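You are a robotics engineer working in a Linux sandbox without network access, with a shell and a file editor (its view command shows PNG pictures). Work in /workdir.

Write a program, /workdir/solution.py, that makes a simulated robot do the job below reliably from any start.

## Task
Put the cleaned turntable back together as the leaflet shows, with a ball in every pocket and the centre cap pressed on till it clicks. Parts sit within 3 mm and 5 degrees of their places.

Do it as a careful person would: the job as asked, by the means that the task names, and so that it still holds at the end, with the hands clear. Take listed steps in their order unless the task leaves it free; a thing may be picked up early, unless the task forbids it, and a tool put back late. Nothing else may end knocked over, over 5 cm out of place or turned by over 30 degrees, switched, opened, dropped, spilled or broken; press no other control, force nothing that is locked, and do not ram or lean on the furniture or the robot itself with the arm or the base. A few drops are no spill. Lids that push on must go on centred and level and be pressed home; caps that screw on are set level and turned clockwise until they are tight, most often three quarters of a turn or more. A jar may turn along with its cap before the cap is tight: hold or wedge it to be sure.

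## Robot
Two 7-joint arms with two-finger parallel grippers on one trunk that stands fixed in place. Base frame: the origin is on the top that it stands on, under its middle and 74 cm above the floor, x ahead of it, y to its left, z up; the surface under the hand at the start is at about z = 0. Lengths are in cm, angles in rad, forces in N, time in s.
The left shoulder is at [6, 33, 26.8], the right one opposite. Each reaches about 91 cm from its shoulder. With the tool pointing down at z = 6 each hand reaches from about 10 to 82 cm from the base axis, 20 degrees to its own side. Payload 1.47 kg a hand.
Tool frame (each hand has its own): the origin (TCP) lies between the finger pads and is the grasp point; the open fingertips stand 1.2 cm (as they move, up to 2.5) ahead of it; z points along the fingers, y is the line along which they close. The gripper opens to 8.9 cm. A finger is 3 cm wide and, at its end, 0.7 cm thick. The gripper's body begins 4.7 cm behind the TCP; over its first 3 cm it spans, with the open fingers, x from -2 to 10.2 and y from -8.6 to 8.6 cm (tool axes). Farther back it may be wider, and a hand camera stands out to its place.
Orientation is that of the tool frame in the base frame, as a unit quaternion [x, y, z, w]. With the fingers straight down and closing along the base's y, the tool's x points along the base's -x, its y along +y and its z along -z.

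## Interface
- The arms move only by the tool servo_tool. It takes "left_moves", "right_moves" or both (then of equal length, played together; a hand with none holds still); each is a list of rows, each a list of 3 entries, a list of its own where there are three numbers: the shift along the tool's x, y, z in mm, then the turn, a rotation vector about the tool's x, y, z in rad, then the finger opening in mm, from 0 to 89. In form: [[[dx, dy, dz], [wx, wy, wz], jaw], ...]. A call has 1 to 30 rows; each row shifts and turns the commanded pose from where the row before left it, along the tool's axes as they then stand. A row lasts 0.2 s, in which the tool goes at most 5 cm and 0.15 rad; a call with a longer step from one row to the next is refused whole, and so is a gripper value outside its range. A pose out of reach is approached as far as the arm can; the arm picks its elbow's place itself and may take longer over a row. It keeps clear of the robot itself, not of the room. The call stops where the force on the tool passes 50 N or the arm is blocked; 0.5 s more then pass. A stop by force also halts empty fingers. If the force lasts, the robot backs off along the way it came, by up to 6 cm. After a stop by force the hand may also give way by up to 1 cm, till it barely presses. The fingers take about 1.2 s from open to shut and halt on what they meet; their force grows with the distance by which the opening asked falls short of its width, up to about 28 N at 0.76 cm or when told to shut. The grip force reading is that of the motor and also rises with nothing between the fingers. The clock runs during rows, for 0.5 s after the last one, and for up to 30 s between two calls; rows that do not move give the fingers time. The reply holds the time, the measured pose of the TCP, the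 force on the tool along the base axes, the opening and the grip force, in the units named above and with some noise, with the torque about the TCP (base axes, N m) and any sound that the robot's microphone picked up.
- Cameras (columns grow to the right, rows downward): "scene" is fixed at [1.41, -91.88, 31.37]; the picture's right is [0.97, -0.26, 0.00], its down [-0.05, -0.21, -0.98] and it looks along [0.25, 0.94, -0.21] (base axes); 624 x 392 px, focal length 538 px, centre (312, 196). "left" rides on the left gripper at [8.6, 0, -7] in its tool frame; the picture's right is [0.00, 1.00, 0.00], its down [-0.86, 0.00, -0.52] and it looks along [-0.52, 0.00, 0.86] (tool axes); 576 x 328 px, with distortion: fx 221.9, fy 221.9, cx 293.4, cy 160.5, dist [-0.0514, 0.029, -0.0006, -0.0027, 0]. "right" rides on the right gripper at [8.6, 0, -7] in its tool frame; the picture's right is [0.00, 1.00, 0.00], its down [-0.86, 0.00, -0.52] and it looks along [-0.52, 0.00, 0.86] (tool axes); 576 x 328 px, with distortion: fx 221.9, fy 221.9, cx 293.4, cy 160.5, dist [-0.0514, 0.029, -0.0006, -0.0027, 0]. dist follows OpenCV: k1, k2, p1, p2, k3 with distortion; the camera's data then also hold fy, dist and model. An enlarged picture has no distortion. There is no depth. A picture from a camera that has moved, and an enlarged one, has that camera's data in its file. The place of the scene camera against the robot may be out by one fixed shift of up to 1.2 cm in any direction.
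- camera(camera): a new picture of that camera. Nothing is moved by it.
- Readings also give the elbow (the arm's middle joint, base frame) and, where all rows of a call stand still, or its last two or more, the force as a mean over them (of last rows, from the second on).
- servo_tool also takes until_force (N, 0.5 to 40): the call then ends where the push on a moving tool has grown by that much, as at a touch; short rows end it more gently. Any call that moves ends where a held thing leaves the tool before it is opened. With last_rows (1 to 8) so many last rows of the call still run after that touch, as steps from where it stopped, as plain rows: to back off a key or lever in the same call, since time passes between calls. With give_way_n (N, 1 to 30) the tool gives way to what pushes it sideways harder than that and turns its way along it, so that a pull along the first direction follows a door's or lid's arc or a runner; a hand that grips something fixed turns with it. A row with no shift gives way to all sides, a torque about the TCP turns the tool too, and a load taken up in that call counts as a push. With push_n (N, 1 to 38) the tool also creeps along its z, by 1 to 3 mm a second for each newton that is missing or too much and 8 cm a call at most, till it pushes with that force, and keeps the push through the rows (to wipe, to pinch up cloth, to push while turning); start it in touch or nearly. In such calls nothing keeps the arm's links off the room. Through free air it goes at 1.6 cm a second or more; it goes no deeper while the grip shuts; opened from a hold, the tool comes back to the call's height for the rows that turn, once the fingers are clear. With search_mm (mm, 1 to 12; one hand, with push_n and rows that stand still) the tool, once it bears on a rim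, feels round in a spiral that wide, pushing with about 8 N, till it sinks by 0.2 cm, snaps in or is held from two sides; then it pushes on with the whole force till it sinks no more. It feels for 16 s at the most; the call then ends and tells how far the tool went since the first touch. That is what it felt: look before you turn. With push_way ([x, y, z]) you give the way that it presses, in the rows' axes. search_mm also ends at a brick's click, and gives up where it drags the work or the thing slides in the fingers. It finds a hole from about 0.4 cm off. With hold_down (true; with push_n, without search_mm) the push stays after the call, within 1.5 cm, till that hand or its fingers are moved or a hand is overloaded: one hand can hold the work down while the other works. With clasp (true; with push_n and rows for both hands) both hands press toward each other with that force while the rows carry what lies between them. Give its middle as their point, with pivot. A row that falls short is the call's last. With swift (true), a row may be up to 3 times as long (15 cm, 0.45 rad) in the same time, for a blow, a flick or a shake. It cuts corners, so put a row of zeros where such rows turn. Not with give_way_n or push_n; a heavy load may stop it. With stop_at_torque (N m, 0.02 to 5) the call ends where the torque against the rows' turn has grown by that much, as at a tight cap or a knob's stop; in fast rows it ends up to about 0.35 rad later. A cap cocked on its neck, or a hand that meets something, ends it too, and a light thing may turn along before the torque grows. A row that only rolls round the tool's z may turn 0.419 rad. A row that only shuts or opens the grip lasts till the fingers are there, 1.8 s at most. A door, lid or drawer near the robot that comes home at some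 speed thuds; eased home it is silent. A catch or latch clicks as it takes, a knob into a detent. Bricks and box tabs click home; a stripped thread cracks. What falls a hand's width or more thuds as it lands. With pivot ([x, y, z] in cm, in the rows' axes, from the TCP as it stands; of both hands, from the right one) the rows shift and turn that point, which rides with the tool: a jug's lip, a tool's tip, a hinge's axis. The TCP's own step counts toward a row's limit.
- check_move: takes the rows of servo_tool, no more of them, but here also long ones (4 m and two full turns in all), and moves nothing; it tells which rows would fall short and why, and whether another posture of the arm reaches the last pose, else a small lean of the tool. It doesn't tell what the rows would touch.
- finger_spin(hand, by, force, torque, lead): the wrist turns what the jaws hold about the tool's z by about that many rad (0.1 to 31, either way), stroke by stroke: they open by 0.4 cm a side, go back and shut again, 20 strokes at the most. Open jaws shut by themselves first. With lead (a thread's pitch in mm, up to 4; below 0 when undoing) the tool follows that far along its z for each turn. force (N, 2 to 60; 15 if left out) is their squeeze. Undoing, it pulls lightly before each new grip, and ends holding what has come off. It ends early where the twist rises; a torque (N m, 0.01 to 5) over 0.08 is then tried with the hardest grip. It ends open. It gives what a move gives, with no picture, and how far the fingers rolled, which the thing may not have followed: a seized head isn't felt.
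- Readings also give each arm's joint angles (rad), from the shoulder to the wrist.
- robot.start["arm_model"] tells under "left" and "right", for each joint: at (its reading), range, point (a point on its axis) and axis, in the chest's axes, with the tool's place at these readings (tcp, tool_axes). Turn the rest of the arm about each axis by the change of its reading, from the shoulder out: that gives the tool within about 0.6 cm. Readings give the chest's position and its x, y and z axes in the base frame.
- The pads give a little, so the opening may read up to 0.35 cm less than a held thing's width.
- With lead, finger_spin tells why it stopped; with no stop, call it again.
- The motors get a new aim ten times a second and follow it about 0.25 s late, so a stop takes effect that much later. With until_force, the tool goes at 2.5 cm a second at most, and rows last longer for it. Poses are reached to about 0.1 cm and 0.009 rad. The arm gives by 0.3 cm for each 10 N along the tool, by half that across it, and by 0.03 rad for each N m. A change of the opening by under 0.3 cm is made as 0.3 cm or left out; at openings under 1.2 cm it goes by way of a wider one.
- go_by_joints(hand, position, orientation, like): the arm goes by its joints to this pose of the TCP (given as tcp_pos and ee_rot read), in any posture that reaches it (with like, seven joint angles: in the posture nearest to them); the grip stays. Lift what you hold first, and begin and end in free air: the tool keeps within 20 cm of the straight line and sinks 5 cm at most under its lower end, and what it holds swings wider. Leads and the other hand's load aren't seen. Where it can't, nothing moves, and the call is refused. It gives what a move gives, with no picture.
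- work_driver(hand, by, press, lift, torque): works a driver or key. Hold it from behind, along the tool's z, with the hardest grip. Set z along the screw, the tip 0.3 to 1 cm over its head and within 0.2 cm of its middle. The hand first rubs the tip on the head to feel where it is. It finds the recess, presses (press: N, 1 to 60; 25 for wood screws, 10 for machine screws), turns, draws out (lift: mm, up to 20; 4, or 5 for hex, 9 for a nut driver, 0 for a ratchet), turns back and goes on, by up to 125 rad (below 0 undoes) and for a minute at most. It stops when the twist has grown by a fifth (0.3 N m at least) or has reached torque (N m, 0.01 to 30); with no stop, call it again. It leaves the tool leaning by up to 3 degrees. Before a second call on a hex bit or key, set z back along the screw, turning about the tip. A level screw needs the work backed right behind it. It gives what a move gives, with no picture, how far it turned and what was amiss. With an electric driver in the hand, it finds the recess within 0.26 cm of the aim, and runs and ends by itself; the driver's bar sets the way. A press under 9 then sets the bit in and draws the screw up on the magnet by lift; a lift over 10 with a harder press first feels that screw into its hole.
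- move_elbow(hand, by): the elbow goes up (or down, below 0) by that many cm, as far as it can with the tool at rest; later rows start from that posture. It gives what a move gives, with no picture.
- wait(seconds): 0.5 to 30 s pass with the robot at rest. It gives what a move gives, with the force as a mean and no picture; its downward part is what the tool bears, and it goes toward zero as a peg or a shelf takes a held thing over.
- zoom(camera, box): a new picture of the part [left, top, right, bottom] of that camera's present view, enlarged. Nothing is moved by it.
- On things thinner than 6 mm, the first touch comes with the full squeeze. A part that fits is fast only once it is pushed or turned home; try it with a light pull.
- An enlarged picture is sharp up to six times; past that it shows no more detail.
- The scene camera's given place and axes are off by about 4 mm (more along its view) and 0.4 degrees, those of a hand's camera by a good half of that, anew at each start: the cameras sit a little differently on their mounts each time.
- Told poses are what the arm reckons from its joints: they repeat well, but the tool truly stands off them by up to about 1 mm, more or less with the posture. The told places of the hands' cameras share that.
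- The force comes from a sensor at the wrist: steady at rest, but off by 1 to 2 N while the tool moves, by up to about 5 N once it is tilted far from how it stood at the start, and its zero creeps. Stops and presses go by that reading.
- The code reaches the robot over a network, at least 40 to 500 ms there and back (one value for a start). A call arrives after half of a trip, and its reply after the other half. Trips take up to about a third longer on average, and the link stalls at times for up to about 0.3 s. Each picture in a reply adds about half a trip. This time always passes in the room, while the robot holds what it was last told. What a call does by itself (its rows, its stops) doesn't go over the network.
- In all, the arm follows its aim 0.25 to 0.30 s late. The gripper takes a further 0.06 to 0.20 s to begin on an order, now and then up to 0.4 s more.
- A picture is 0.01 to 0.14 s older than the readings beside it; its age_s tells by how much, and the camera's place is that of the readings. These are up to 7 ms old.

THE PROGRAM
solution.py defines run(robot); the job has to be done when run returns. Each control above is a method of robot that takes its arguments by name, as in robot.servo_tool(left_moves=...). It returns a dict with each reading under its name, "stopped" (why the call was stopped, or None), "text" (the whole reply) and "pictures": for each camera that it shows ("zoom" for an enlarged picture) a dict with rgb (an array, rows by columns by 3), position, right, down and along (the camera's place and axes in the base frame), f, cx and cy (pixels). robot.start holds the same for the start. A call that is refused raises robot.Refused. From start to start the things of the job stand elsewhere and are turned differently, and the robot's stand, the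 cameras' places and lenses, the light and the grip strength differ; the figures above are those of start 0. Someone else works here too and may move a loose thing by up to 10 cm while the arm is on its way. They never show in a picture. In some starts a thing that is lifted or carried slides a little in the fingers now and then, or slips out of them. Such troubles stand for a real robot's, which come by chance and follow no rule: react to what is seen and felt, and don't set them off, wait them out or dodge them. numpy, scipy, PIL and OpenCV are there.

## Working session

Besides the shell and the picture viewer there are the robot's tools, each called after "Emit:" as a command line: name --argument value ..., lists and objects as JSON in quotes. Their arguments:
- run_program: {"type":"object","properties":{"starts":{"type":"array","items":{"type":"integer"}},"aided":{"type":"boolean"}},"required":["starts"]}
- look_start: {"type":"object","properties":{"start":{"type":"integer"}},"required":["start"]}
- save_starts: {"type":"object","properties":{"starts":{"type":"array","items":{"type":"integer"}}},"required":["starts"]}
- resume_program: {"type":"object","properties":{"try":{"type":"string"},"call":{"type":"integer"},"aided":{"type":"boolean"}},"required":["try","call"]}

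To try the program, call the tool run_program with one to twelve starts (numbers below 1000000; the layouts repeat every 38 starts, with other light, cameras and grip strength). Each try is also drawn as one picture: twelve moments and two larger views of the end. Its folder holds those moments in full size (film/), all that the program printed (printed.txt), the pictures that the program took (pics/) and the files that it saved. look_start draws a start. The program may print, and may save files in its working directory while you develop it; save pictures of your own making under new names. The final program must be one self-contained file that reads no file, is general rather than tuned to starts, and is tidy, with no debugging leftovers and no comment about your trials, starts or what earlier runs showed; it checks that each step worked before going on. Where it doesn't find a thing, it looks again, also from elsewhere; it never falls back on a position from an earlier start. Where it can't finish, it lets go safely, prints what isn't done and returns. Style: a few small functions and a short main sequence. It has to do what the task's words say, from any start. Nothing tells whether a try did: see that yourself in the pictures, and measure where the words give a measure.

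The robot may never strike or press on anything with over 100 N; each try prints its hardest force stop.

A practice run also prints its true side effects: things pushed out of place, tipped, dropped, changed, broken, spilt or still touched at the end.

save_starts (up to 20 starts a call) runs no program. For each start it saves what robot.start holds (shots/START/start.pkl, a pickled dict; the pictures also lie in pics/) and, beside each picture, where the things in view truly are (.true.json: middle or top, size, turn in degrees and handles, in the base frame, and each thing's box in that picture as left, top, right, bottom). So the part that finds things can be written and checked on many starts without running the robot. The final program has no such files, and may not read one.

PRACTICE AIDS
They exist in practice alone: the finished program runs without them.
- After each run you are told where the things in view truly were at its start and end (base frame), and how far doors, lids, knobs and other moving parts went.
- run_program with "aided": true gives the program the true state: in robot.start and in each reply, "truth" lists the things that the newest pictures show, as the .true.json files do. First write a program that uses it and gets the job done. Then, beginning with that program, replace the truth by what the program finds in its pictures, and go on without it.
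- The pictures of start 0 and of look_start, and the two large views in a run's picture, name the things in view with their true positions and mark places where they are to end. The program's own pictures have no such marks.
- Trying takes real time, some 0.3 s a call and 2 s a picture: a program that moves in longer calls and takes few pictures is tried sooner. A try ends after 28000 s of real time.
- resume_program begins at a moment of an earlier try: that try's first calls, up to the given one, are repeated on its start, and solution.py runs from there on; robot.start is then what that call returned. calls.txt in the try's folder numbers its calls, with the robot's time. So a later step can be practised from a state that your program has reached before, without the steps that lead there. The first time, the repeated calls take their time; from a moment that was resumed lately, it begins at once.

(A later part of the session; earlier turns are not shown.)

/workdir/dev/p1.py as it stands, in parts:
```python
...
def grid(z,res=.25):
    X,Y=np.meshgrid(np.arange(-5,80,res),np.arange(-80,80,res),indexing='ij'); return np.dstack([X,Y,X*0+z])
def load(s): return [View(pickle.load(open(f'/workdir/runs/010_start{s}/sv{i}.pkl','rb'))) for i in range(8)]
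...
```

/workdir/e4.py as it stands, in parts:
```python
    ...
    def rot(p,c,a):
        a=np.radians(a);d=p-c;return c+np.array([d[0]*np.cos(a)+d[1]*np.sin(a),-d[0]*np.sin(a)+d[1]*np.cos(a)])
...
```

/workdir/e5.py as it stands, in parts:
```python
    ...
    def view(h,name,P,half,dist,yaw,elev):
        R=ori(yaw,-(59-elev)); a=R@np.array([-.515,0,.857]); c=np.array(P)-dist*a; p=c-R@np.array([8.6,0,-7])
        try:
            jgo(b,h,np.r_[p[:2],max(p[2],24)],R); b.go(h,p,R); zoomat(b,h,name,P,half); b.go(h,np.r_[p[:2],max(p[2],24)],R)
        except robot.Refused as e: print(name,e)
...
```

View /workdir/a.png

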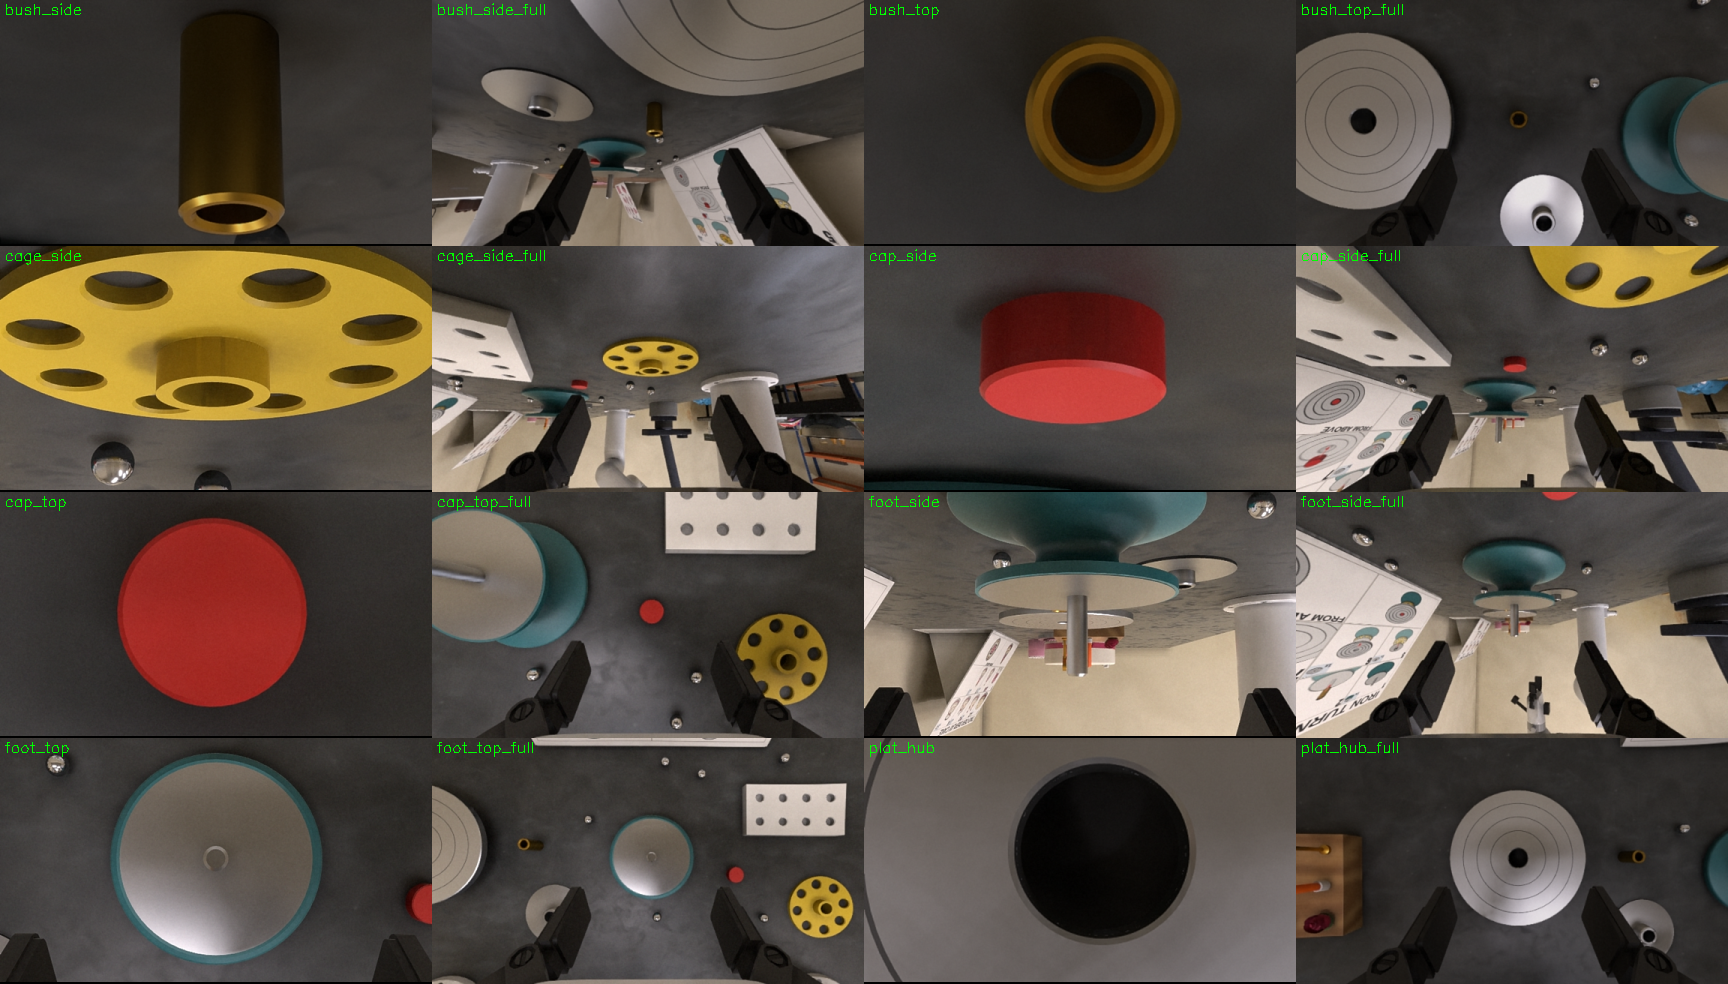

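```bash
cd /workdir/dev && cat > s1.py <<'EOF'
"""Puts the turntable together: bush, cage, balls, top race, platter and centre cap.

Lengths are in cm in the base frame. Every part is round, so the hand cameras find it by its
rims; a spot is the middle of a part's underside.
"""
import itertools
import warnings
from collections import namedtuple

import cv2
import numpy as np
from scipy import ndimage
from scipy.optimize import least_squares
from scipy.spatial.transform import Rotation

UP = np.array([0.0, 0.0, 1.0])

# Colours, as weights on the logarithms of red, green and blue.
LIGHT = np.float32([1, 1, 1]) / 3
RED = np.float32([1, -1, 0])
YELLOW = np.float32([0.5, 0.5, -1])

# A rim has more of its colour inside than outside. Its outline lies at the height `far` on the
# side away from the camera and at the height `near` on the side toward it.
Rim = namedtuple("Rim", "radius far near colour")


class Part:
    """grip: width where it is held; tip: fingertip height there; seat: its height when mounted."""

    def __init__(self, name, radius, height, rims, grip=0.0, tip=0.0, seat=0.0):
        self.name, self.radius, self.height, self.rims = name, radius, height, rims
        self.grip, self.tip, self.seat = grip, tip, seat


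FOOT = Part("foot", 7.5, 6.0, [Rim(5.6, 6.0, 6.0, RED + LIGHT / 2)])
BUSH = Part("bush", 0.95, 3.8, [Rim(0.645, 3.68, 3.68, -LIGHT), Rim(0.92, 3.76, 3.76, LIGHT + YELLOW)],
            grip=1.9, tip=2.0, seat=6.0)
CAGE = Part("cage", 5.65, 1.5, [Rim(5.65, 0.35, 0.0, YELLOW)], grip=2.8, tip=0.6, seat=6.0)
BALL = Part("ball", 0.8, 1.6, [Rim(0.6, 1.1, 1.1, LIGHT)], grip=1.6, tip=0.45, seat=6.0)
RACE = Part("top race", 5.4, 1.8, [Rim(5.35, 0.3, 0.3, LIGHT), Rim(1.0, 1.72, 1.72, -LIGHT)],
            grip=2.8, tip=0.55, seat=7.6)
PLATTER = Part("platter", 10.0, 3.0, [Rim(10.0, 2.95, 2.95, LIGHT), Rim(1.45, 2.92, 2.92, -LIGHT)],
               grip=1.0, seat=7.9)
CAP = Part("centre cap", 1.4, 1.1, [Rim(1.4, 1.0, 0.0, RED)], grip=2.8, tip=0.5, seat=9.8)
POCKET = Part("pocket", 0.85, 0.4, [Rim(0.85, 0.0, 0.35, -YELLOW)], seat=6.0)
POCKETS, POCKET_CIRCLE = 8, 4.3
SPINDLE_TOP = 10.6


class Trouble(Exception):
    """A step that could not be done."""


# ---------------------------------------------------------------------------------- geometry

def turned(rotvec):
    return Rotation.from_rotvec(rotvec).as_matrix()


def spokes(count, phase=0.0):
    """Level unit vectors, evenly spread."""
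    angle = phase + np.arange(count) * 2 * np.pi / count
    return np.column_stack([np.cos(angle), np.sin(angle), 0 * angle])


def apart(a, b):
    """Level distance between points."""
    return np.linalg.norm((np.asarray(a) - b)[..., :2], axis=-1)


def mesh(low, high, step):
    """A level grid of points; x grows with the row and y with the column."""
    x, y = np.meshgrid(*[np.arange(a, b, step) for a, b in zip(low[:2], high[:2])], indexing="ij")
    return np.dstack([x, y, 0 * x])


def tip_reach(width):
    """How far the fingertips stand ahead of the TCP at this opening."""
    return np.sqrt(30.25 - (width / 2 - 0.9) ** 2) - 3


def finger_boxes(width):
    """Boxes round the fingers and their links, in the tool frame."""
    half, tip = width / 2, tip_reach(width)
    return [((-1.5, 1.5), sorted((side * half, side * (half + out))), (tip - back, tip - front))
            for side in (-1, 1) for out, front, back in ((0.7, 0, 1), (1.3, 1, 4), (3, 4, 6), (4.8, 6, 9))]


# ---------------------------------------------------------------------------------- pictures

class View:
    """One picture of a hand camera, with that hand's fingers blanked out."""

    def __init__(self, picture, fix, pos, rot, width):
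        axes = np.column_stack([picture["right"], picture["down"], picture["along"]])
        self.origin = picture["position"] + axes @ fix[:3]
        self.axes = axes @ turned(fix[3:])
        self.focal, self.middle = picture["f"], [picture["cx"], picture["cy"]]
        self.lens = picture.get("dist", np.zeros(5))
        self.image = np.log(picture["rgb"].astype(np.float32) + 8)
        for box in finger_boxes(width):
            corners = self.pixels(pos + np.array(list(itertools.product(*box))) @ rot.T)
            cv2.fillConvexPoly(self.image, cv2.convexHull(corners.astype(np.int32)), (np.nan,) * 3)

    def pixels(self, points):
        local = (points - self.origin) @ self.axes
        flat = np.clip(local[..., :2] / np.maximum(local[..., 2:], 0.01), -3, 3)
        square = (flat ** 2).sum(-1, keepdims=True)
        k1, k2, p1, p2 = self.lens[:4]
        skew = np.array([p2, p1])
        flat = flat * (1 + k1 * square + k2 * square ** 2 + 2 * (flat @ skew)[..., None]) + square * skew
        return flat * self.focal + self.middle

    def sample(self, image, points, blur=0.0):
        """Values of an image of this view at a 2-d array of points, blurred by so many cm."""
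        if blur:
            distance = np.linalg.norm(points.mean((0, 1)) - self.origin)
            image = cv2.GaussianBlur(image, (0, 0), blur * self.focal / distance)
        where = (self.pixels(points) - 0.5).astype(np.float32)
        return cv2.remap(image, where, None, cv2.INTER_LINEAR, borderValue=(np.nan,) * 4)


def rim_votes(view, rim, grid):
    """For each grid point, how well the picture's edges run round it, and how much of that is seen."""
    step = grid[1, 0, 0] - grid[0, 0, 0]
    plan = view.sample(view.image @ rim.colour, grid + UP * (rim.far + rim.near) / 2, step / 3)
    slope = np.array(np.gradient(plan))
    slope /= np.hypot(*slope) + 0.06
    size = int(rim.radius / step) + 2
    offset = np.mgrid[-size:size + 1, -size:size + 1]
    length = np.hypot(*offset) + 1e-6
    band = np.maximum(0, 1 - abs(length - rim.radius / step))
    band /= band.sum()

    def total(values, kernel):
        return cv2.filter2D(np.nan_to_num(values), -1, kernel, borderType=cv2.BORDER_CONSTANT)

    votes = -sum(total(part, band * way / length) for part, way in zip(slope, offset))
    return votes, total(np.isfinite(slope[0]).astype(np.float32), band)


def likeness(views, part, grid):
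    """For each grid point, how much the views agree that the part stands there (up to 1)."""
    rays = [view.origin - grid for view in views]
    weights = [(ray[..., 2] / np.linalg.norm(ray, axis=-1)) ** 4 for ray in rays]
    scores = []
    for rim in part.rims:
        votes, seen = sum(w * np.array(rim_votes(view, rim, grid)) for view, w in zip(views, weights))
        scores.append(votes / (seen + 0.1))
    return np.min(scores, axis=0)


def trace(view, rim, spot, reach):
    """Points of the sharpest edge within reach of where the rim is expected."""
    way = spokes(120)
    height = np.where(way @ (view.origin - spot) > 0, rim.near, rim.far)
    ring = spot + way * rim.radius + height[:, None] * UP
    across = np.linspace(-reach, reach, 41)
    profile = view.sample(view.image @ rim.colour, ring[:, None] + way[:, None] * across[:, None], reach / 16)
    seen = np.isfinite(profile).all(1)
    fall = np.maximum(-np.gradient(profile[seen], axis=1), 1e-6)
    weight = fall ** 2 * (abs(across - across[fall.argmax(1), None]) < reach / 4)
    shift = weight @ across / weight.sum(1)
    return ring[seen] + way[seen] * shift[:, None], way[seen], shift


def fit_rim(view, rim, spot):
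    """Returns the spot that fits the rim best, the rim's seeming size and the share of it that fits."""
    for reach in np.array([4, 2, 1.2]) * (0.06 + rim.radius / 80):
        _, way, shift = trace(view, rim, spot, reach)
        if len(shift) < 25:
            return spot, 1.0, 0.0
        terms = np.column_stack([way[:, :2], np.ones(len(way))])
        fit = least_squares(lambda x: terms @ x - shift, np.zeros(3), loss="cauchy", f_scale=reach / 8)
        spot, rim = spot + [*fit.x[:2], 0], rim._replace(radius=rim.radius + fit.x[2])
    return spot, rim.radius, np.mean(abs(fit.fun) < reach / 3)
EOF
cat > t1.py <<'EOF'
import sys,pickle,glob,time
exec(open('/workdir/dev/s1.py').read())
np.set_printoptions(precision=2,suppress=True,linewidth=170)
NAME={FOOT:'turntable foot',BUSH:'brass bush',CAGE:'ball cage',BALL:'steel ball',RACE:'top race',PLATTER:'turntable platter',CAP:'centre cap'}
STARTS=[0,3,6,8,11,14,17,22,24,27,28,36]
def loadv(f,fix=np.zeros(6)):
    p=pickle.load(open(f,'rb')); st=p['state']
    h=min(('left','right'),key=lambda h:abs(np.linalg.norm(st[h+'_tcp_pos']-p['position'])-11.1))
    v=View(p,fix,np.array(st[h+'_tcp_pos']),Rotation.from_quat(st[h+'_ee_rot']).as_matrix(),st[h+'_width']); v.p=p; v.h=h; v.tcp=np.array(st[h+'_tcp_pos']); return v
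if __name__=='__main__':
  for key,part in (('ball',BALL),('bush',BUSH),('cap',CAP),('race',RACE),('cage',CAGE)):
    for f in sorted(glob.glob(f'/workdir/runs/010_*/pre_{key}*.pkl')):
        v=loadv(f); c=v.tcp*[1,1,0]; step=min(.25,part.radius/8); R=part.radius+1.5
        G=mesh(c-R,c+R,step); S=likeness([v],part,G); i=np.unravel_index(S.argmax(),S.shape); sp=G[i]
        out=f'{f[14:]:28s} {S.max():.2f} {(sp-c)[:2]}'
        for rim in part.rims:
            s2,r,q=fit_rim(v,rim,sp); out+=f' | {(s2-c)[:2]} r={r:.3f} q={q:.2f}'
        print(out)
EOF
python3 t1.py
```

```text
010_start0/pre_ball1.pkl     0.70 [ 0.1 -0.1] | [ 0.1  -0.08] r=0.666 q=0.72
010_start0/pre_ball2.pkl     0.70 [ 0.  -0.1] | [-0.05 -0.04] r=0.667 q=0.72
010_start11/pre_ball1.pkl    0.69 [0.  0.3] | [-0.    0.31] r=0.651 q=0.60
010_start11/pre_ball2.pkl    0.70 [ 0.2 -0.1] | [ 0.17 -0.12] r=0.689 q=0.70
010_start14/pre_ball1.pkl    0.69 [0.2 0. ] | [ 0.18 -0.02] r=0.693 q=0.79
010_start14/pre_ball2.pkl    0.67 [ 0.1 -0.1] | [ 0.04 -0.04] r=0.697 q=0.62
010_start17/pre_ball1.pkl    0.65 [0.1 0.1] | [0.04 0.08] r=0.731 q=0.78
010_start17/pre_ball2.pkl    0.63 [0.  0.2] | [-0.02  0.13] r=0.727 q=0.55
010_start22/pre_ball1.pkl    0.69 [ 0.4 -0. ] | [0.37 0.02] r=0.692 q=0.62
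010_start22/pre_ball2.pkl    0.68 [0.2 0.1] | [0.21 0.09] r=0.697 q=0.52
010_start24/pre_ball1.pkl    0.70 [-0.3 -0.2] | [-0.29 -0.14] r=0.706 q=0.57
010_start24/pre_ball2.pkl    0.69 [-0.2 -0.1] | [-0.17 -0.09] r=0.694 q=0.60
010_start27/pre_ball1.pkl    0.68 [0.1 0.1] | [0.1  0.09] r=0.662 q=0.76
010_start27/pre_ball2.pkl    0.68 [ 0.  -0.1] | [-0.01 -0.03] r=0.691 q=0.56
010_start28/pre_ball1.pkl    0.71 [0.2 0.2] | [0.16 0.25] r=0.691 q=0.61
010_start28/pre_ball2.pkl    0.71 [0.2 0.3] | [0.19 0.34] r=0.675 q=0.63
010_start3/pre_ball1.pkl     0.70 [-0.2 -0.2] | [-0.21 -0.22] r=0.695 q=0.73
010_start3/pre_ball2.pkl     0.70 [-0.1 -0.4] | [-0.1  -0.38] r=0.686 q=0.65
010_start36/pre_ball1.pkl    0.63 [ 0.  -0.1] | [ 0.05 -0.04] r=0.723 q=0.49
010_start36/pre_ball2.pkl    0.66 [0.1 0. ] | [ 0.04 -0.02] r=0.728 q=0.68
010_start6/pre_ball1.pkl     0.71 [0.1 0.1] | [0.07 0.1 ] r=0.674 q=0.65
010_start6/pre_ball2.pkl     0.65 [0.1 0.1] | [0.17 0.11] r=0.698 q=0.79
010_start8/pre_ball1.pkl     0.70 [ 0. -0.] | [-0.03  0.03] r=0.680 q=0.56
010_start8/pre_ball2.pkl     0.69 [-0.2 -0.2] | [-0.22 -0.2 ] r=0.709 q=0.62
010_start11/pre_bush1.pkl    0.77 [ 0.04 -0.19] | [ 0.07 -0.17] r=0.638 q=0.78 | [ 0.08 -0.22] r=0.951 q=0.87
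010_start24/pre_bush1.pkl    0.70 [-0.08  0.04] | [-0.03  0.03] r=0.610 q=0.80 | [ 0.02 -0.01] r=0.920 q=0.82
010_start28/pre_bush1.pkl    0.68 [0.16 0.16] | [0.09 0.22] r=0.624 q=0.79 | [0.14 0.25] r=0.934 q=0.88
010_start11/pre_cap1.pkl     0.49 [-0.1   0.43] | [-0.11  0.36] r=1.365 q=0.99
010_start14/pre_cap1.pkl     0.47 [ 0.08 -0.27] | [-0.09 -0.29] r=1.400 q=1.00
010_start24/pre_cap1.pkl     0.45 [-0.1 -0.1] | [-0.24 -0.28] r=1.399 q=0.97
010_start27/pre_cap1.pkl     0.45 [ 0.43 -0.1 ] | [0.09 0.05] r=1.418 q=1.00
010_start0/pre_race1.pkl     0.62 [-0.15  0.1 ] | [-0.15  0.09] r=5.274 q=0.99 | [-0.14  0.08] r=0.904 q=1.00
010_start11/pre_race1.pkl    0.63 [-0.15  0.1 ] | [-0.1   0.25] r=5.310 q=1.00 | [-0.1   0.22] r=0.919 q=0.97
010_start14/pre_race1.pkl    0.65 [ 0.1  -0.15] | [ 0.07 -0.14] r=5.458 q=1.00 | [ 0.04 -0.18] r=0.962 q=1.00
010_start17/pre_race1.pkl    0.57 [ 0.1  -0.15] | [ 0.16 -0.03] r=5.572 q=1.00 | [0.16 0.05] r=0.995 q=0.99
010_start22/pre_race1.pkl    0.66 [ 0.1 -0.4] | [ 0.03 -0.37] r=5.416 q=0.99 | [-0.02 -0.32] r=0.971 q=0.99
010_start24/pre_race1.pkl    0.65 [-0.15 -0.15] | [-0.19 -0.14] r=5.423 q=1.00 | [-0.2 -0.2] r=0.960 q=1.00
010_start27/pre_race1.pkl    0.65 [0.1 0.1] | [0.15 0.1 ] r=5.388 q=1.00 | [0.14 0.05] r=0.953 q=0.97
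010_start3/pre_race1.pkl     0.65 [ 0.35 -0.4 ] | [ 0.23 -0.38] r=5.438 q=1.00 | [ 0.23 -0.31] r=0.987 q=1.00
010_start36/pre_race1.pkl    0.44 [ 0.1  -0.15] | [0.18 0.07] r=5.666 q=1.00 | [0.18 0.18] r=1.017 q=0.96
010_start6/pre_race1.pkl     0.64 [ 0.1  -0.15] | [ 0.08 -0.26] r=5.416 q=1.00 | [ 0.05 -0.22] r=0.968 q=1.00
010_start8/pre_race1.pkl     0.58 [-0.4  0.1] | [-0.49  0.25] r=5.540 q=1.00 | [-0.49  0.32] r=0.967 q=0.98
010_start11/pre_cage1.pkl    0.68 [0.1 0.1] | [0.09 0.12] r=5.719 q=0.77
010_start17/pre_cage1.pkl    0.21 [-4.4  4.1] | [-4.77  4.11] r=5.518 q=0.65
010_start28/pre_cage1.pkl    0.67 [0.1 0.1] | [0.05 0.1 ] r=5.715 q=0.76
010_start36/pre_cage1.pkl    0.68 [-0.15  0.1 ] | [-0.07  0.14] r=5.641 q=0.79
010_start6/pre_cage1.pkl     0.55 [-4.65  1.6 ] | [-4.98  1.6 ] r=5.715 q=0.53
```

```bash
cd /workdir/dev && cat > t2.py <<'EOF'
from t1 import *
def strips(v,rim,sp,reach=.5):
    way=spokes(360); ring=sp+way*rim.radius+rim.far*UP; a=np.linspace(-reach,reach,81)
    P=ring[None]+way[None]*a[:,None,None]
    im=np.nan_to_num(np.exp(v.sample(v.image,P))-8)[...,::-1].clip(0,255).astype(np.uint8).copy(); im[40,::4]=(0,255,0)
    return cv2.resize(im,None,fx=2,fy=1.5)
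T=[]
for f,c in (('010_start11/pre_cage1',None),('010_start28/pre_cage1',None),('010_start36/pre_cage1',None),('009_start5/cage_top',1),('009_start2/cage_top',1)):
    v=loadv(f'/workdir/runs/{f}.pkl'); c=v.tcp*[1,1,0] if c is None else np.array([t['centre'] for t in v.p['truth'] if t['name']=='ball cage'][0])*[1,1,0]
    out=f
    for rim in (Rim(5.65,.35,0,YELLOW),Rim(5.65,.35,.35,LIGHT),Rim(5.65,.35,.35,LIGHT+YELLOW/2),Rim(1.0,1.42,1.42,-LIGHT),Rim(1.35,1.45,1.45,LIGHT)):
        s2,r,q=fit_rim(v,rim,c); out+=f' | {(s2-c)[:2]} r={r:.3f} q={q:.2f}'
    s2,r,q=fit_rim(v,CAGE.rims[0],c)
    way=spokes(160); y=v.sample(v.image@YELLOW,(s2+way*4.3+.3*UP)[None])[0]; ph=np.angle(-np.nansum((y-np.nanmean(y))*np.exp(8j*np.arange(160)*2*np.pi/160)))/8
    R=[fit_rim(v,POCKET.rims[0],s2+w*4.3) for w in spokes(8,ph)]
    print(out); print('   ',np.array([[apart(a,s2)*5.65/r,b,q] for a,b,q in R]).T)
    T.append(np.hstack([strips(v,CAGE.rims[0],s2),strips(v,POCKET.rims[0]._replace(far=.35),R[0][0])]))
cv2.imwrite('/workdir/a.png',np.vstack(T))
EOF
python3 t2.py
```

```text
010_start11/pre_cage1 | [0.09 0.12] r=5.718 q=0.78 | [0.11 0.1 ] r=5.671 q=0.93 | [0.12 0.1 ] r=5.678 q=0.84 | [0.17 0.07] r=0.972 q=0.99 | [0.2  0.06] r=1.406 q=0.91
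    [[4.19 4.2  4.14 4.11 4.12 4.12 4.22 4.22]
 [0.84 0.86 0.83 0.81 0.82 0.94 0.85 0.85]
 [0.75 0.68 0.67 0.69 0.67 0.64 0.66 0.79]]
010_start28/pre_cage1 | [0.05 0.1 ] r=5.715 q=0.78 | [0.07 0.08] r=5.669 q=0.92 | [0.07 0.08] r=5.675 q=0.86 | [0.13 0.06] r=0.972 q=0.98 | [0.14 0.05] r=1.408 q=0.96
    [[4.2  4.19 4.25 4.12 4.24 4.19 4.21 4.19]
 [0.85 0.88 1.   0.82 0.93 0.84 0.86 0.84]
 [0.74 0.68 0.   0.61 0.73 0.6  0.7  0.79]]
010_start36/pre_cage1 | [-0.07  0.14] r=5.642 q=0.77 | [-0.05  0.12] r=5.610 q=0.94 | [-0.05  0.12] r=5.616 q=0.84 | [0.02 0.07] r=0.949 q=0.98 | [0.05 0.06] r=1.387 q=0.72
    [[4.2  4.2  4.31 4.14 4.17 4.2  4.23 4.22]
 [0.85 0.85 1.   0.81 0.85 0.83 0.84 0.83]
 [0.65 0.65 0.   0.62 0.62 0.67 0.63 0.75]]
009_start5/cage_top | [ 0.45 -0.11] r=5.743 q=0.90 | [ 0.44 -0.15] r=5.664 q=1.00 | [ 0.45 -0.15] r=5.667 q=1.00 | [ 0.05 -0.09] r=1.093 q=0.40 | [ 0.19 -0.07] r=1.159 q=0.49
    [[4.19 4.23 4.23 4.16 4.2  4.23 4.24 4.23]
 [0.85 1.   1.   0.85 0.85 0.85 0.85 0.85]
 [0.89 0.   0.   0.76 0.72 0.76 0.72 0.84]]
009_start2/cage_top | [-0.4  -0.35] r=5.650 q=0.99 | [-0.42 -0.37] r=5.581 q=1.00 | [-0.42 -0.38] r=5.586 q=1.00 | [-0.14 -0.15] r=1.152 q=0.46 | [ 0.11 -0.02] r=1.294 q=0.28
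    [[4.16 4.14 4.15 4.17 4.21 4.22 4.21 4.19]
 [0.8  0.79 0.8  0.8  0.81 0.81 0.81 0.8 ]
 [0.99 0.97 0.98 0.93 0.84 0.76 0.83 0.97]]
```

View /workdir/a.png

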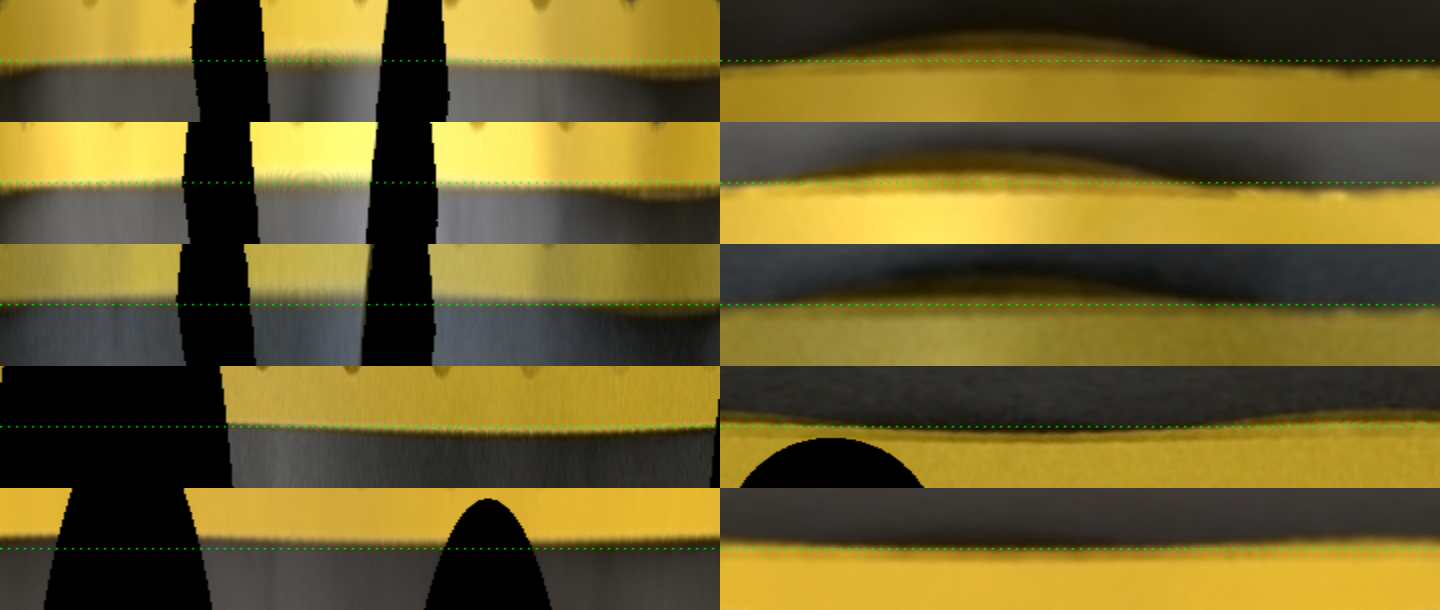

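```bash
cd /workdir/dev && python3 - <<'EOF'
s=open('s1.py').read()
s=s.replace('CAGE = Part("cage", 5.65, 1.5, [Rim(5.65, 0.35, 0.0, YELLOW)], grip=2.8, tip=0.6, seat=6.0)','CAGE = Part("cage", 5.65, 1.5, [Rim(5.62, 0.35, 0.35, LIGHT), Rim(5.65, 0.35, 0.0, YELLOW)],\n            grip=2.8, tip=0.6, seat=6.0)')
s=s.replace('[Rim(0.6, 1.1, 1.1, LIGHT)]','[Rim(0.68, 1.05, 1.05, LIGHT)]').replace('8, 4.3','8, 4.2')
s=s.replace('[Rim(0.645, 3.68, 3.68, -LIGHT), Rim(0.92, 3.76, 3.76, LIGHT + YELLOW)]','[Rim(0.63, 3.68, 3.68, -LIGHT), Rim(0.93, 3.76, 3.76, LIGHT + YELLOW)]')
s=s.replace('Rim(5.35, 0.3, 0.3, LIGHT), Rim(1.0, 1.72','Rim(5.4, 0.3, 0.3, LIGHT), Rim(0.97, 1.72')
s+='''

def mount_error(views, spots):
    """The shift and turn of a camera on its mount that make its views of the foot agree."""
    rim = FOOT.rims[0]
    rays = [(trace(view, rim, spot, 0.15)[0] - view.origin) @ view.axes for view, spot in zip(views, spots)]

    def misfit(x):
        errors = [x[:3] / 10, x[3:6] * 5]
        for view, local in zip(views, rays):
            origin, ray = view.origin + view.axes @ x[:3], local @ (view.axes @ turned(x[3:6])).T
            hits = origin + ray * (rim.far - origin[2]) / ray[:, 2:]
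            errors.append(apart(hits, [*x[6:], 0]) - rim.radius)
        return np.concatenate(errors)

    return least_squares(misfit, [0] * 6 + list(spots[0][:2]), loss="cauchy", f_scale=0.04).x[:6]
'''
open('s1.py','w').write(s)
EOF
cat > t3.py <<'EOF'
from t1 import *
np.set_printoptions(precision=3)
for st in (5,2):
  for h in ('right','left'):
    F=sorted(glob.glob(f'/workdir/runs/009_start{st}/cal_{h}_*.pkl')); V=[loadv(f) for f in F]
    c=np.array([t['centre'] for t in V[0].p['truth'] if t['name']=='turntable foot'][0])*[1,1,0]
    def loc(v):
        G=mesh(c-7,c+7,.25); S=likeness([v],FOOT,G); return fit_rim(v,FOOT.rims[0],G[np.unravel_index(S.argmax(),S.shape)])+(S.max(),)
    L=[loc(v) for v in V]
    if st==5 and h=='right':
        for v,l in zip(V,L): print(v.tcp,v.origin,v.axes[:,2],l[0]-c,round(l[1],3),round(l[2],2),round(l[3],2))
    S=[l[0] for l in L]; print(st,h,'raw sd',np.std(S,0)[:2],np.mean(S,0)-c)
    for sub in (range(len(V)),[0,1,2,5,6,7],[0,2,5,7]):
        fix=mount_error([V[i] for i in sub],[S[i] for i in sub]); W=[loadv(f,fix) for f in F]; L2=[fit_rim(v,FOOT.rims[0],s) for v,s in zip(W,S)]
        print('  ',fix[:3],np.degrees(fix[3:]),'sd',np.std([l[0] for l in L2],0)[:2],np.mean([l[0] for l in L2],0)-c,'r',np.mean([l[1] for l in L2]).round(3),np.std([l[1] for l in L2]).round(3))
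EOF
python3 t3.py
```

```text
[33.67  6.95 25.07] [38.54 13.89 32.12] [-0.295 -0.42  -0.859] [ 0.327 -0.166  0.   ] 5.634 0.99 0.7
[33.58  7.01 24.95] [41.87  4.79 31.97] [-0.503  0.128 -0.855] [-0.024 -0.501  0.   ] 5.645 1.0 0.77
[33.54  6.99 25.05] [34.35 -1.6  32.04] [-0.05   0.516 -0.855] [-0.427 -0.278  0.   ] 5.637 1.0 0.72
[33.55  6.96 25.07] [38.41 13.94 32.14] [-0.295 -0.421 -0.858] [ 0.319 -0.176  0.   ] 5.641 0.99 0.7
[33.59  7.05 24.99] [28.65 13.94 32.  ] [ 0.299 -0.42  -0.857] [0.173 0.243 0.   ] 5.632 1.0 0.72
[33.64  7.01 25.  ] [25.41  4.68 32.02] [ 0.497  0.134 -0.857] [-0.265  0.22   0.   ] 5.634 1.0 0.74
[33.62  7.05 24.97] [28.67 13.94 31.99] [ 0.297 -0.422 -0.857] [0.181 0.238 0.   ] 5.634 1.0 0.72
[33.62  6.94 14.96] [38.5  13.89 21.99] [-0.297 -0.423 -0.856] [ 0.306 -0.232  0.   ] 5.666 1.0 0.7
[33.55  7.02 14.97] [41.84  4.81 22.  ] [-0.501  0.131 -0.856] [-0.043 -0.441  0.   ] 5.667 1.0 0.72
[33.6   6.97 15.  ] [34.4  -1.61 22.05] [-0.051  0.515 -0.856] [-0.415 -0.158  0.   ] 5.672 0.98 0.67
[33.57  6.99 14.99] [38.41 13.97 22.02] [-0.291 -0.426 -0.857] [ 0.329 -0.209  0.   ] 5.66 1.0 0.7
[33.6   6.97 14.96] [28.65 13.9  21.96] [ 0.298 -0.422 -0.856] [0.231 0.225 0.   ] 5.653 1.0 0.71
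[33.62  7.03 14.96] [25.4   4.7  21.99] [ 0.493  0.136 -0.859] [-0.222  0.235  0.   ] 5.649 1.0 0.72
[33.6   6.99 14.99] [28.64 13.9  22.  ] [ 0.298 -0.421 -0.857] [0.214 0.222 0.   ] 5.654 0.99 0.71
[30.23  2.04 15.03] [35.12  9.02 22.04] [-0.297 -0.426 -0.855] [ 0.349 -0.184  0.   ] 5.661 1.0 0.66
[27.74  8.56 15.  ] [36.    6.33 22.03] [-0.499  0.131 -0.857] [ 0.025 -0.468  0.   ] 5.666 1.0 0.68
[37.11  2.04 14.96] [32.16  8.99 21.97] [ 0.296 -0.422 -0.857] [0.189 0.281 0.   ] 5.667 0.99 0.68
[30.15  2.09 15.01] [35.01  9.03 22.09] [-0.293 -0.419 -0.859] [ 0.363 -0.158  0.   ] 5.661 1.0 0.64
[36.4  11.12 19.89] [41.24 18.13 26.96] [-0.294 -0.426 -0.856] [ 0.388 -0.126  0.   ] 5.751 0.77 0.7
5 right raw sd [0.259 0.26 ] [ 0.105 -0.076  0.   ]
   [-0.39   0.032  0.236] [-0.092  0.059 -0.017] sd [0.013 0.019] [-0.043 -0.078  0.   ] r 5.602 0.006
   [-1.699  0.171  0.329] [-0.099  4.752 -7.942] sd [0.23  0.188] [ 0.059 -0.121  0.   ] r 5.609 0.091
   [-1.911  0.211  0.35 ] [-0.106  5.531 -9.22 ] sd [0.23  0.149] [ 0.069 -0.095  0.   ] r 5.623 0.049
5 left raw sd [0.149 0.136] [ 0.05  -0.085  0.   ]
   [-0.039  0.184  0.418] [ 0.171  0.006 -0.264] sd [0.02  0.017] [-0.006 -0.027  0.   ] r 5.6 0.008
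   [0.063 0.192 0.429] [ 0.178 -0.319  0.171] sd [0.028 0.031] [-0.013 -0.031  0.   ] r 5.598 0.008
   [0.053 0.201 0.433] [ 0.204 -0.26   0.019] sd [0.025 0.028] [-0.012 -0.03   0.   ] r 5.597 0.008
2 right raw sd [0.256 0.248] [-0.146 -0.088  0.   ]
   [ 0.173 -0.199 -0.461] [ 0.154 -0.224  0.36 ] sd [0.015 0.011] [-0.079  0.034  0.   ] r 5.601 0.006
   [ 0.126 -0.128 -0.447] [ 0.308 -0.053  0.072] sd [0.025 0.019] [-0.082  0.031  0.   ] r 5.6 0.006
   [ 0.16  -0.121 -0.453] [ 0.333 -0.138  0.064] sd [0.022 0.018] [-0.081  0.032  0.   ] r 5.601 0.006
2 left raw sd [0.123 0.119] [-0.147 -0.019  0.   ]
   [-0.135 -0.034 -0.074] [0.255 0.108 0.152] sd [0.013 0.011] [-0.081 -0.018  0.   ] r 5.603 0.004
   [-0.134 -0.007 -0.062] [0.312 0.054 0.316] sd [0.018 0.012] [-0.083 -0.015  0.   ] r 5.601 0.005
   [-0.168 -0.009 -0.07 ] [0.304 0.159 0.155] sd [0.019 0.013] [-0.081 -0.013  0.   ] r 5.603 0.004
```

```bash
cd /workdir && head -12 runs/010_start0/printed.txt; python3 -c "
import pickle,numpy as np
for s in (0,7):
  d=pickle.load(open(f'shots/{s}/start.pkl','rb'))
  for h in ('left','right'): m=d['arm_model'][h]; print(h,m['point'][0],m['axis'][0],m['range'])
  print(d['chest position'])
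P=[pickle.load(open(f'shots/{s}/start.pkl','rb')) for s in range(38)]
for h in ('left','right'):
  a=np.array([p[h+'_tcp_pos']+p[h+'_joint angles'] for p in P]); print(a.min(0),a.max(0))
print(P[0]['text'][:1500])
"; grep -h -B1 -A4 "reach" runs/00[4-6]*/printed.txt | cut -c1-400 | head -20
```

```text
left [6.0, 33.0, 0.0] [0.0, 0.0, -1.0] [[-3.05433, 3.05433], [-2.02458, 2.05949], [-3.05433, 3.05433], [-0.05236, 3.15905], [-3.05433, 3.05433], [-1.65806, 3.10669], [-3.05433, 3.05433]]
right [6.0, -33.0, 0.0] [0.0, 0.0, 1.0] [[-3.05433, 3.05433], [-2.02458, 2.05949], [-3.05433, 3.05433], [-0.05236, 3.15905], [-3.05433, 3.05433], [-1.65806, 3.10669], [-3.05433, 3.05433]]
[-0.01, -0.01, 26.78]
left [6.0, 33.0, 0.0] [0.0, 0.0, -1.0] [[-3.05433, 3.05433], [-2.02458, 2.05949], [-3.05433, 3.05433], [-0.05236, 3.15905], [-3.05433, 3.05433], [-1.65806, 3.10669], [-3.05433, 3.05433]]
right [6.0, -33.0, 0.0] [0.0, 0.0, 1.0] [[-3.05433, 3.05433], [-2.02458, 2.05949], [-3.05433, 3.05433], [-0.05236, 3.15905], [-3.05433, 3.05433], [-1.65806, 3.10669], [-3.05433, 3.05433]]
[0.01, 0.0, 26.82]
[31.89  -7.5   23.54  -1.052 -0.883 -1.018  1.468 -0.625  1.201 -2.787] [46.56  49.88  36.49   1.443  0.302  0.885  2.321  0.323  1.655  2.833]
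[  6.85  -73.04   25.65   -1.597  -0.803  -1.028   1.876  -0.494   1.171
  -2.813] [ 4.766e+01 -4.830e+00  3.655e+01  1.452e+00 -3.700e-02  7.260e-01
  2.426e+00  2.780e-01  1.634e+00  2.648e+00]
time_s: 0.0
left_tcp_pos: [46.23, -0.6, 35.48]
left_ee_rot: [-0.001, 1.0, 0.0, -0.001]
left_wrist_force: [0.0, 0.0, 0.0]
left_moment: [0.0, 0.0, 0.0]
left_width: 8.88
left_grip_force: 0.1
left_joint angles: [0.55, 0.173, 0.168, 1.468, -0.028, 1.504, -2.426]
left_elbow: [14.2, 27.0, 54.79]
right_tcp_pos: [34.86, -40.36, 32.89]
right_ee_rot: [-0.001, 1.0, 0.0, 0.001]
right_wrist_force: [0.0, 0.0, 0.0]
right_moment: [0.0, 0.0, 0.0]
right_width: 8.88
right_grip_force: 0.2
right_joint angles: [-0.883, -0.707, 0.435, 2.292, 0.278, 1.51, 2.58]
right_elbow: [-2.09, -19.7, 52.2]
chest position: [-0.01, -0.01, 26.78]
chest axes: [[1.0, 0.0004, 0.0], [-0.0004, 1.0, 0.0], [0.0, 0.0, 1.0]]
left go [35 20 30] -> [35.03, 20.0, 29.98] F [-0.2, 0.2, 0.3] M [-0.03, -0.03, 0.01] w 8.88 g 0.0 None t 3.6 []
CHECK [32, 26, 6.5] {'stopped': None, 'text': 'left hand would fall short: row 1 (row 1: joint 2, 7 at its end (1 is at the shoulder); short by 11.6 cm and 1.03 rad; another posture of the arm reaches the last pose)', 'left hand would fall short': 'row 1 (row 1: joint 2, 7 at its end (1 is at the shoulder); short by 11.6 cm and 1.03 rad; another posture of the arm reaches the last pose)', 'picture
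CHECK [32, 26, 25] {'stopped': None, 'text': 'left hand would fall short: row 1 (row 1: joint 2, 7 at its end (1 is at the shoulder); short by 3.4 cm and 0.855 rad; another posture of the arm reaches the last pose)', 'left hand would fall short': 'row 1 (row 1: joint 2, 7 at its end (1 is at the shoulder); short by 3.4 cm and 0.855 rad; another posture of the arm reaches the last pose)', 'pictures
CHECK [32, 26, 25] {'stopped': None, 'text': 'every row is in reach', 'every row is in reach': '', 'pictures': {}}
CHECK [100, 26, 25] {'stopped': None, 'text': 'left hand would fall short: row 1 (row 1: the arm is stretched; short by 27.4 cm and 0.0 rad; no clear posture reaches the last pose from here)', 'left hand would fall short': 'row 1 (row 1: the arm is stretched; short by 27.4 cm and 0.0 rad; no clear posture reaches the last pose from here)', 'pictures': {}}
CHECK [10, 0, 6] {'stopped': None, 'text': "left hand would fall short: row 1 (row 1: the arm would meet the robot's body; short by 0.4 cm and 0.017 rad; no clear posture reaches the last pose from here; it does with the tool turned by [-0.122, 0.227, 0.0] rad about the base axes)", 'left hand would fall short': "row 1 (row 1: the arm would meet the robot's body; short by 0.4 cm and 0.017 rad; no 
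CHECK [20, 20, 3] {'stopped': None, 'text': 'every row is in reach', 'every row is in reach': '', 'pictures': {}}
CHECK [35, -30, 33] {'stopped': None, 'text': 'left hand would fall short: row 1 (row 1: the arm is stretched; short by 5.4 cm and 0.0 rad; no clear posture reaches the last pose from here; it does with the tool turned by [-0.524, 0.0, 0.0] rad about the base axes)', 'left hand would fall short': 'row 1 (row 1: the arm is stretched; short by 5.4 cm and 0.0 rad; no clear posture reaches the last po
CHECK [35, 20, -3] {'stopped': None, 'text': 'every row is in reach', 'every row is in reach': '', 'pictures': {}}
time_s: 11.6
left_tcp_pos: [40.0, 25.99, 24.99]
left_ee_rot: [0.862, 0.332, -0.358, 0.138]
left_wrist_force: [0.6, 1.2, 1.0]
```

```bash
cd /workdir && python3 -c "
import pickle,numpy as np
for i in range(8):
  s=pickle.load(open(f'runs/010_start0/sv{i}.pkl','rb'))['state']; h='left' if i<4 else 'right'
  print(h,s[h+'_tcp_pos'],s[h+'_ee_rot'],s[h+'_joint angles'])
print(s['text'])
"
```

```text
left [36.0, 44.99, 34.98] [-0.706, 0.708, 0.0, 0.0] [-0.34, -0.522, -0.03, 2.176, -0.016, 1.487, -1.937]
left [35.97, 44.97, 35.01] [0.706, 0.708, -0.001, -0.001] [-0.426, -0.522, 0.035, 2.176, 0.016, 1.489, 1.175]
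left [36.0, 11.93, 35.0] [0.707, 0.707, 0.0, -0.003] [0.541, -0.372, 0.058, 2.059, 0.019, 1.457, 2.162]
left [35.99, 12.04, 35.0] [0.707, -0.707, 0.0, 0.001] [0.625, -0.377, -0.014, 2.065, -0.002, 1.454, -0.958]
right [35.99, -44.96, 34.95] [0.708, 0.706, 0.002, 0.001] [-0.344, -0.527, -0.028, 2.182, -0.012, 1.484, -1.936]
right [36.0, -44.96, 34.96] [0.708, -0.706, -0.001, -0.001] [-0.415, -0.522, 0.024, 2.176, 0.016, 1.487, 1.173]
right [35.99, -12.11, 34.99] [0.708, -0.706, -0.001, 0.0] [0.538, -0.379, 0.056, 2.066, 0.023, 1.454, 2.155]
right [35.99, -12.08, 35.0] [0.708, 0.707, 0.001, 0.001] [0.625, -0.38, -0.012, 2.066, -0.005, 1.452, -0.955]
time_s: 43.2
left_tcp_pos: [35.95, 44.98, 35.01]
left_ee_rot: [1.0, -0.001, 0.001, 0.001]
left_wrist_force: [-0.3, -0.2, -0.2]
left_moment: [0.03, -0.04, 0.01]
left_width: 8.88
left_grip_force: 0.1
left_joint angles: [-0.449, -0.525, 0.049, 2.178, 0.026, 1.487, -0.41]
left_elbow: [-2.99, 28.41, 54.8]
right_tcp_pos: [35.99, -12.08, 35.0]
right_ee_rot: [0.708, 0.707, 0.001, 0.001]
right_wrist_force: [0.2, 0.1, 0.0]
right_moment: [-0.01, 0.03, 0.0]
right_width: 8.88
right_grip_force: 0.0
right_joint angles: [0.625, -0.38, -0.012, 2.066, -0.005, 1.452, -0.955]
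right_elbow: [1.21, -36.6, 56.0]
chest position: [-0.01, -0.01, 26.78]
chest axes: [[1.0, 0.0, 0.0], [0.0, 1.0, 0.0], [0.0, 0.0, 1.0]]
```

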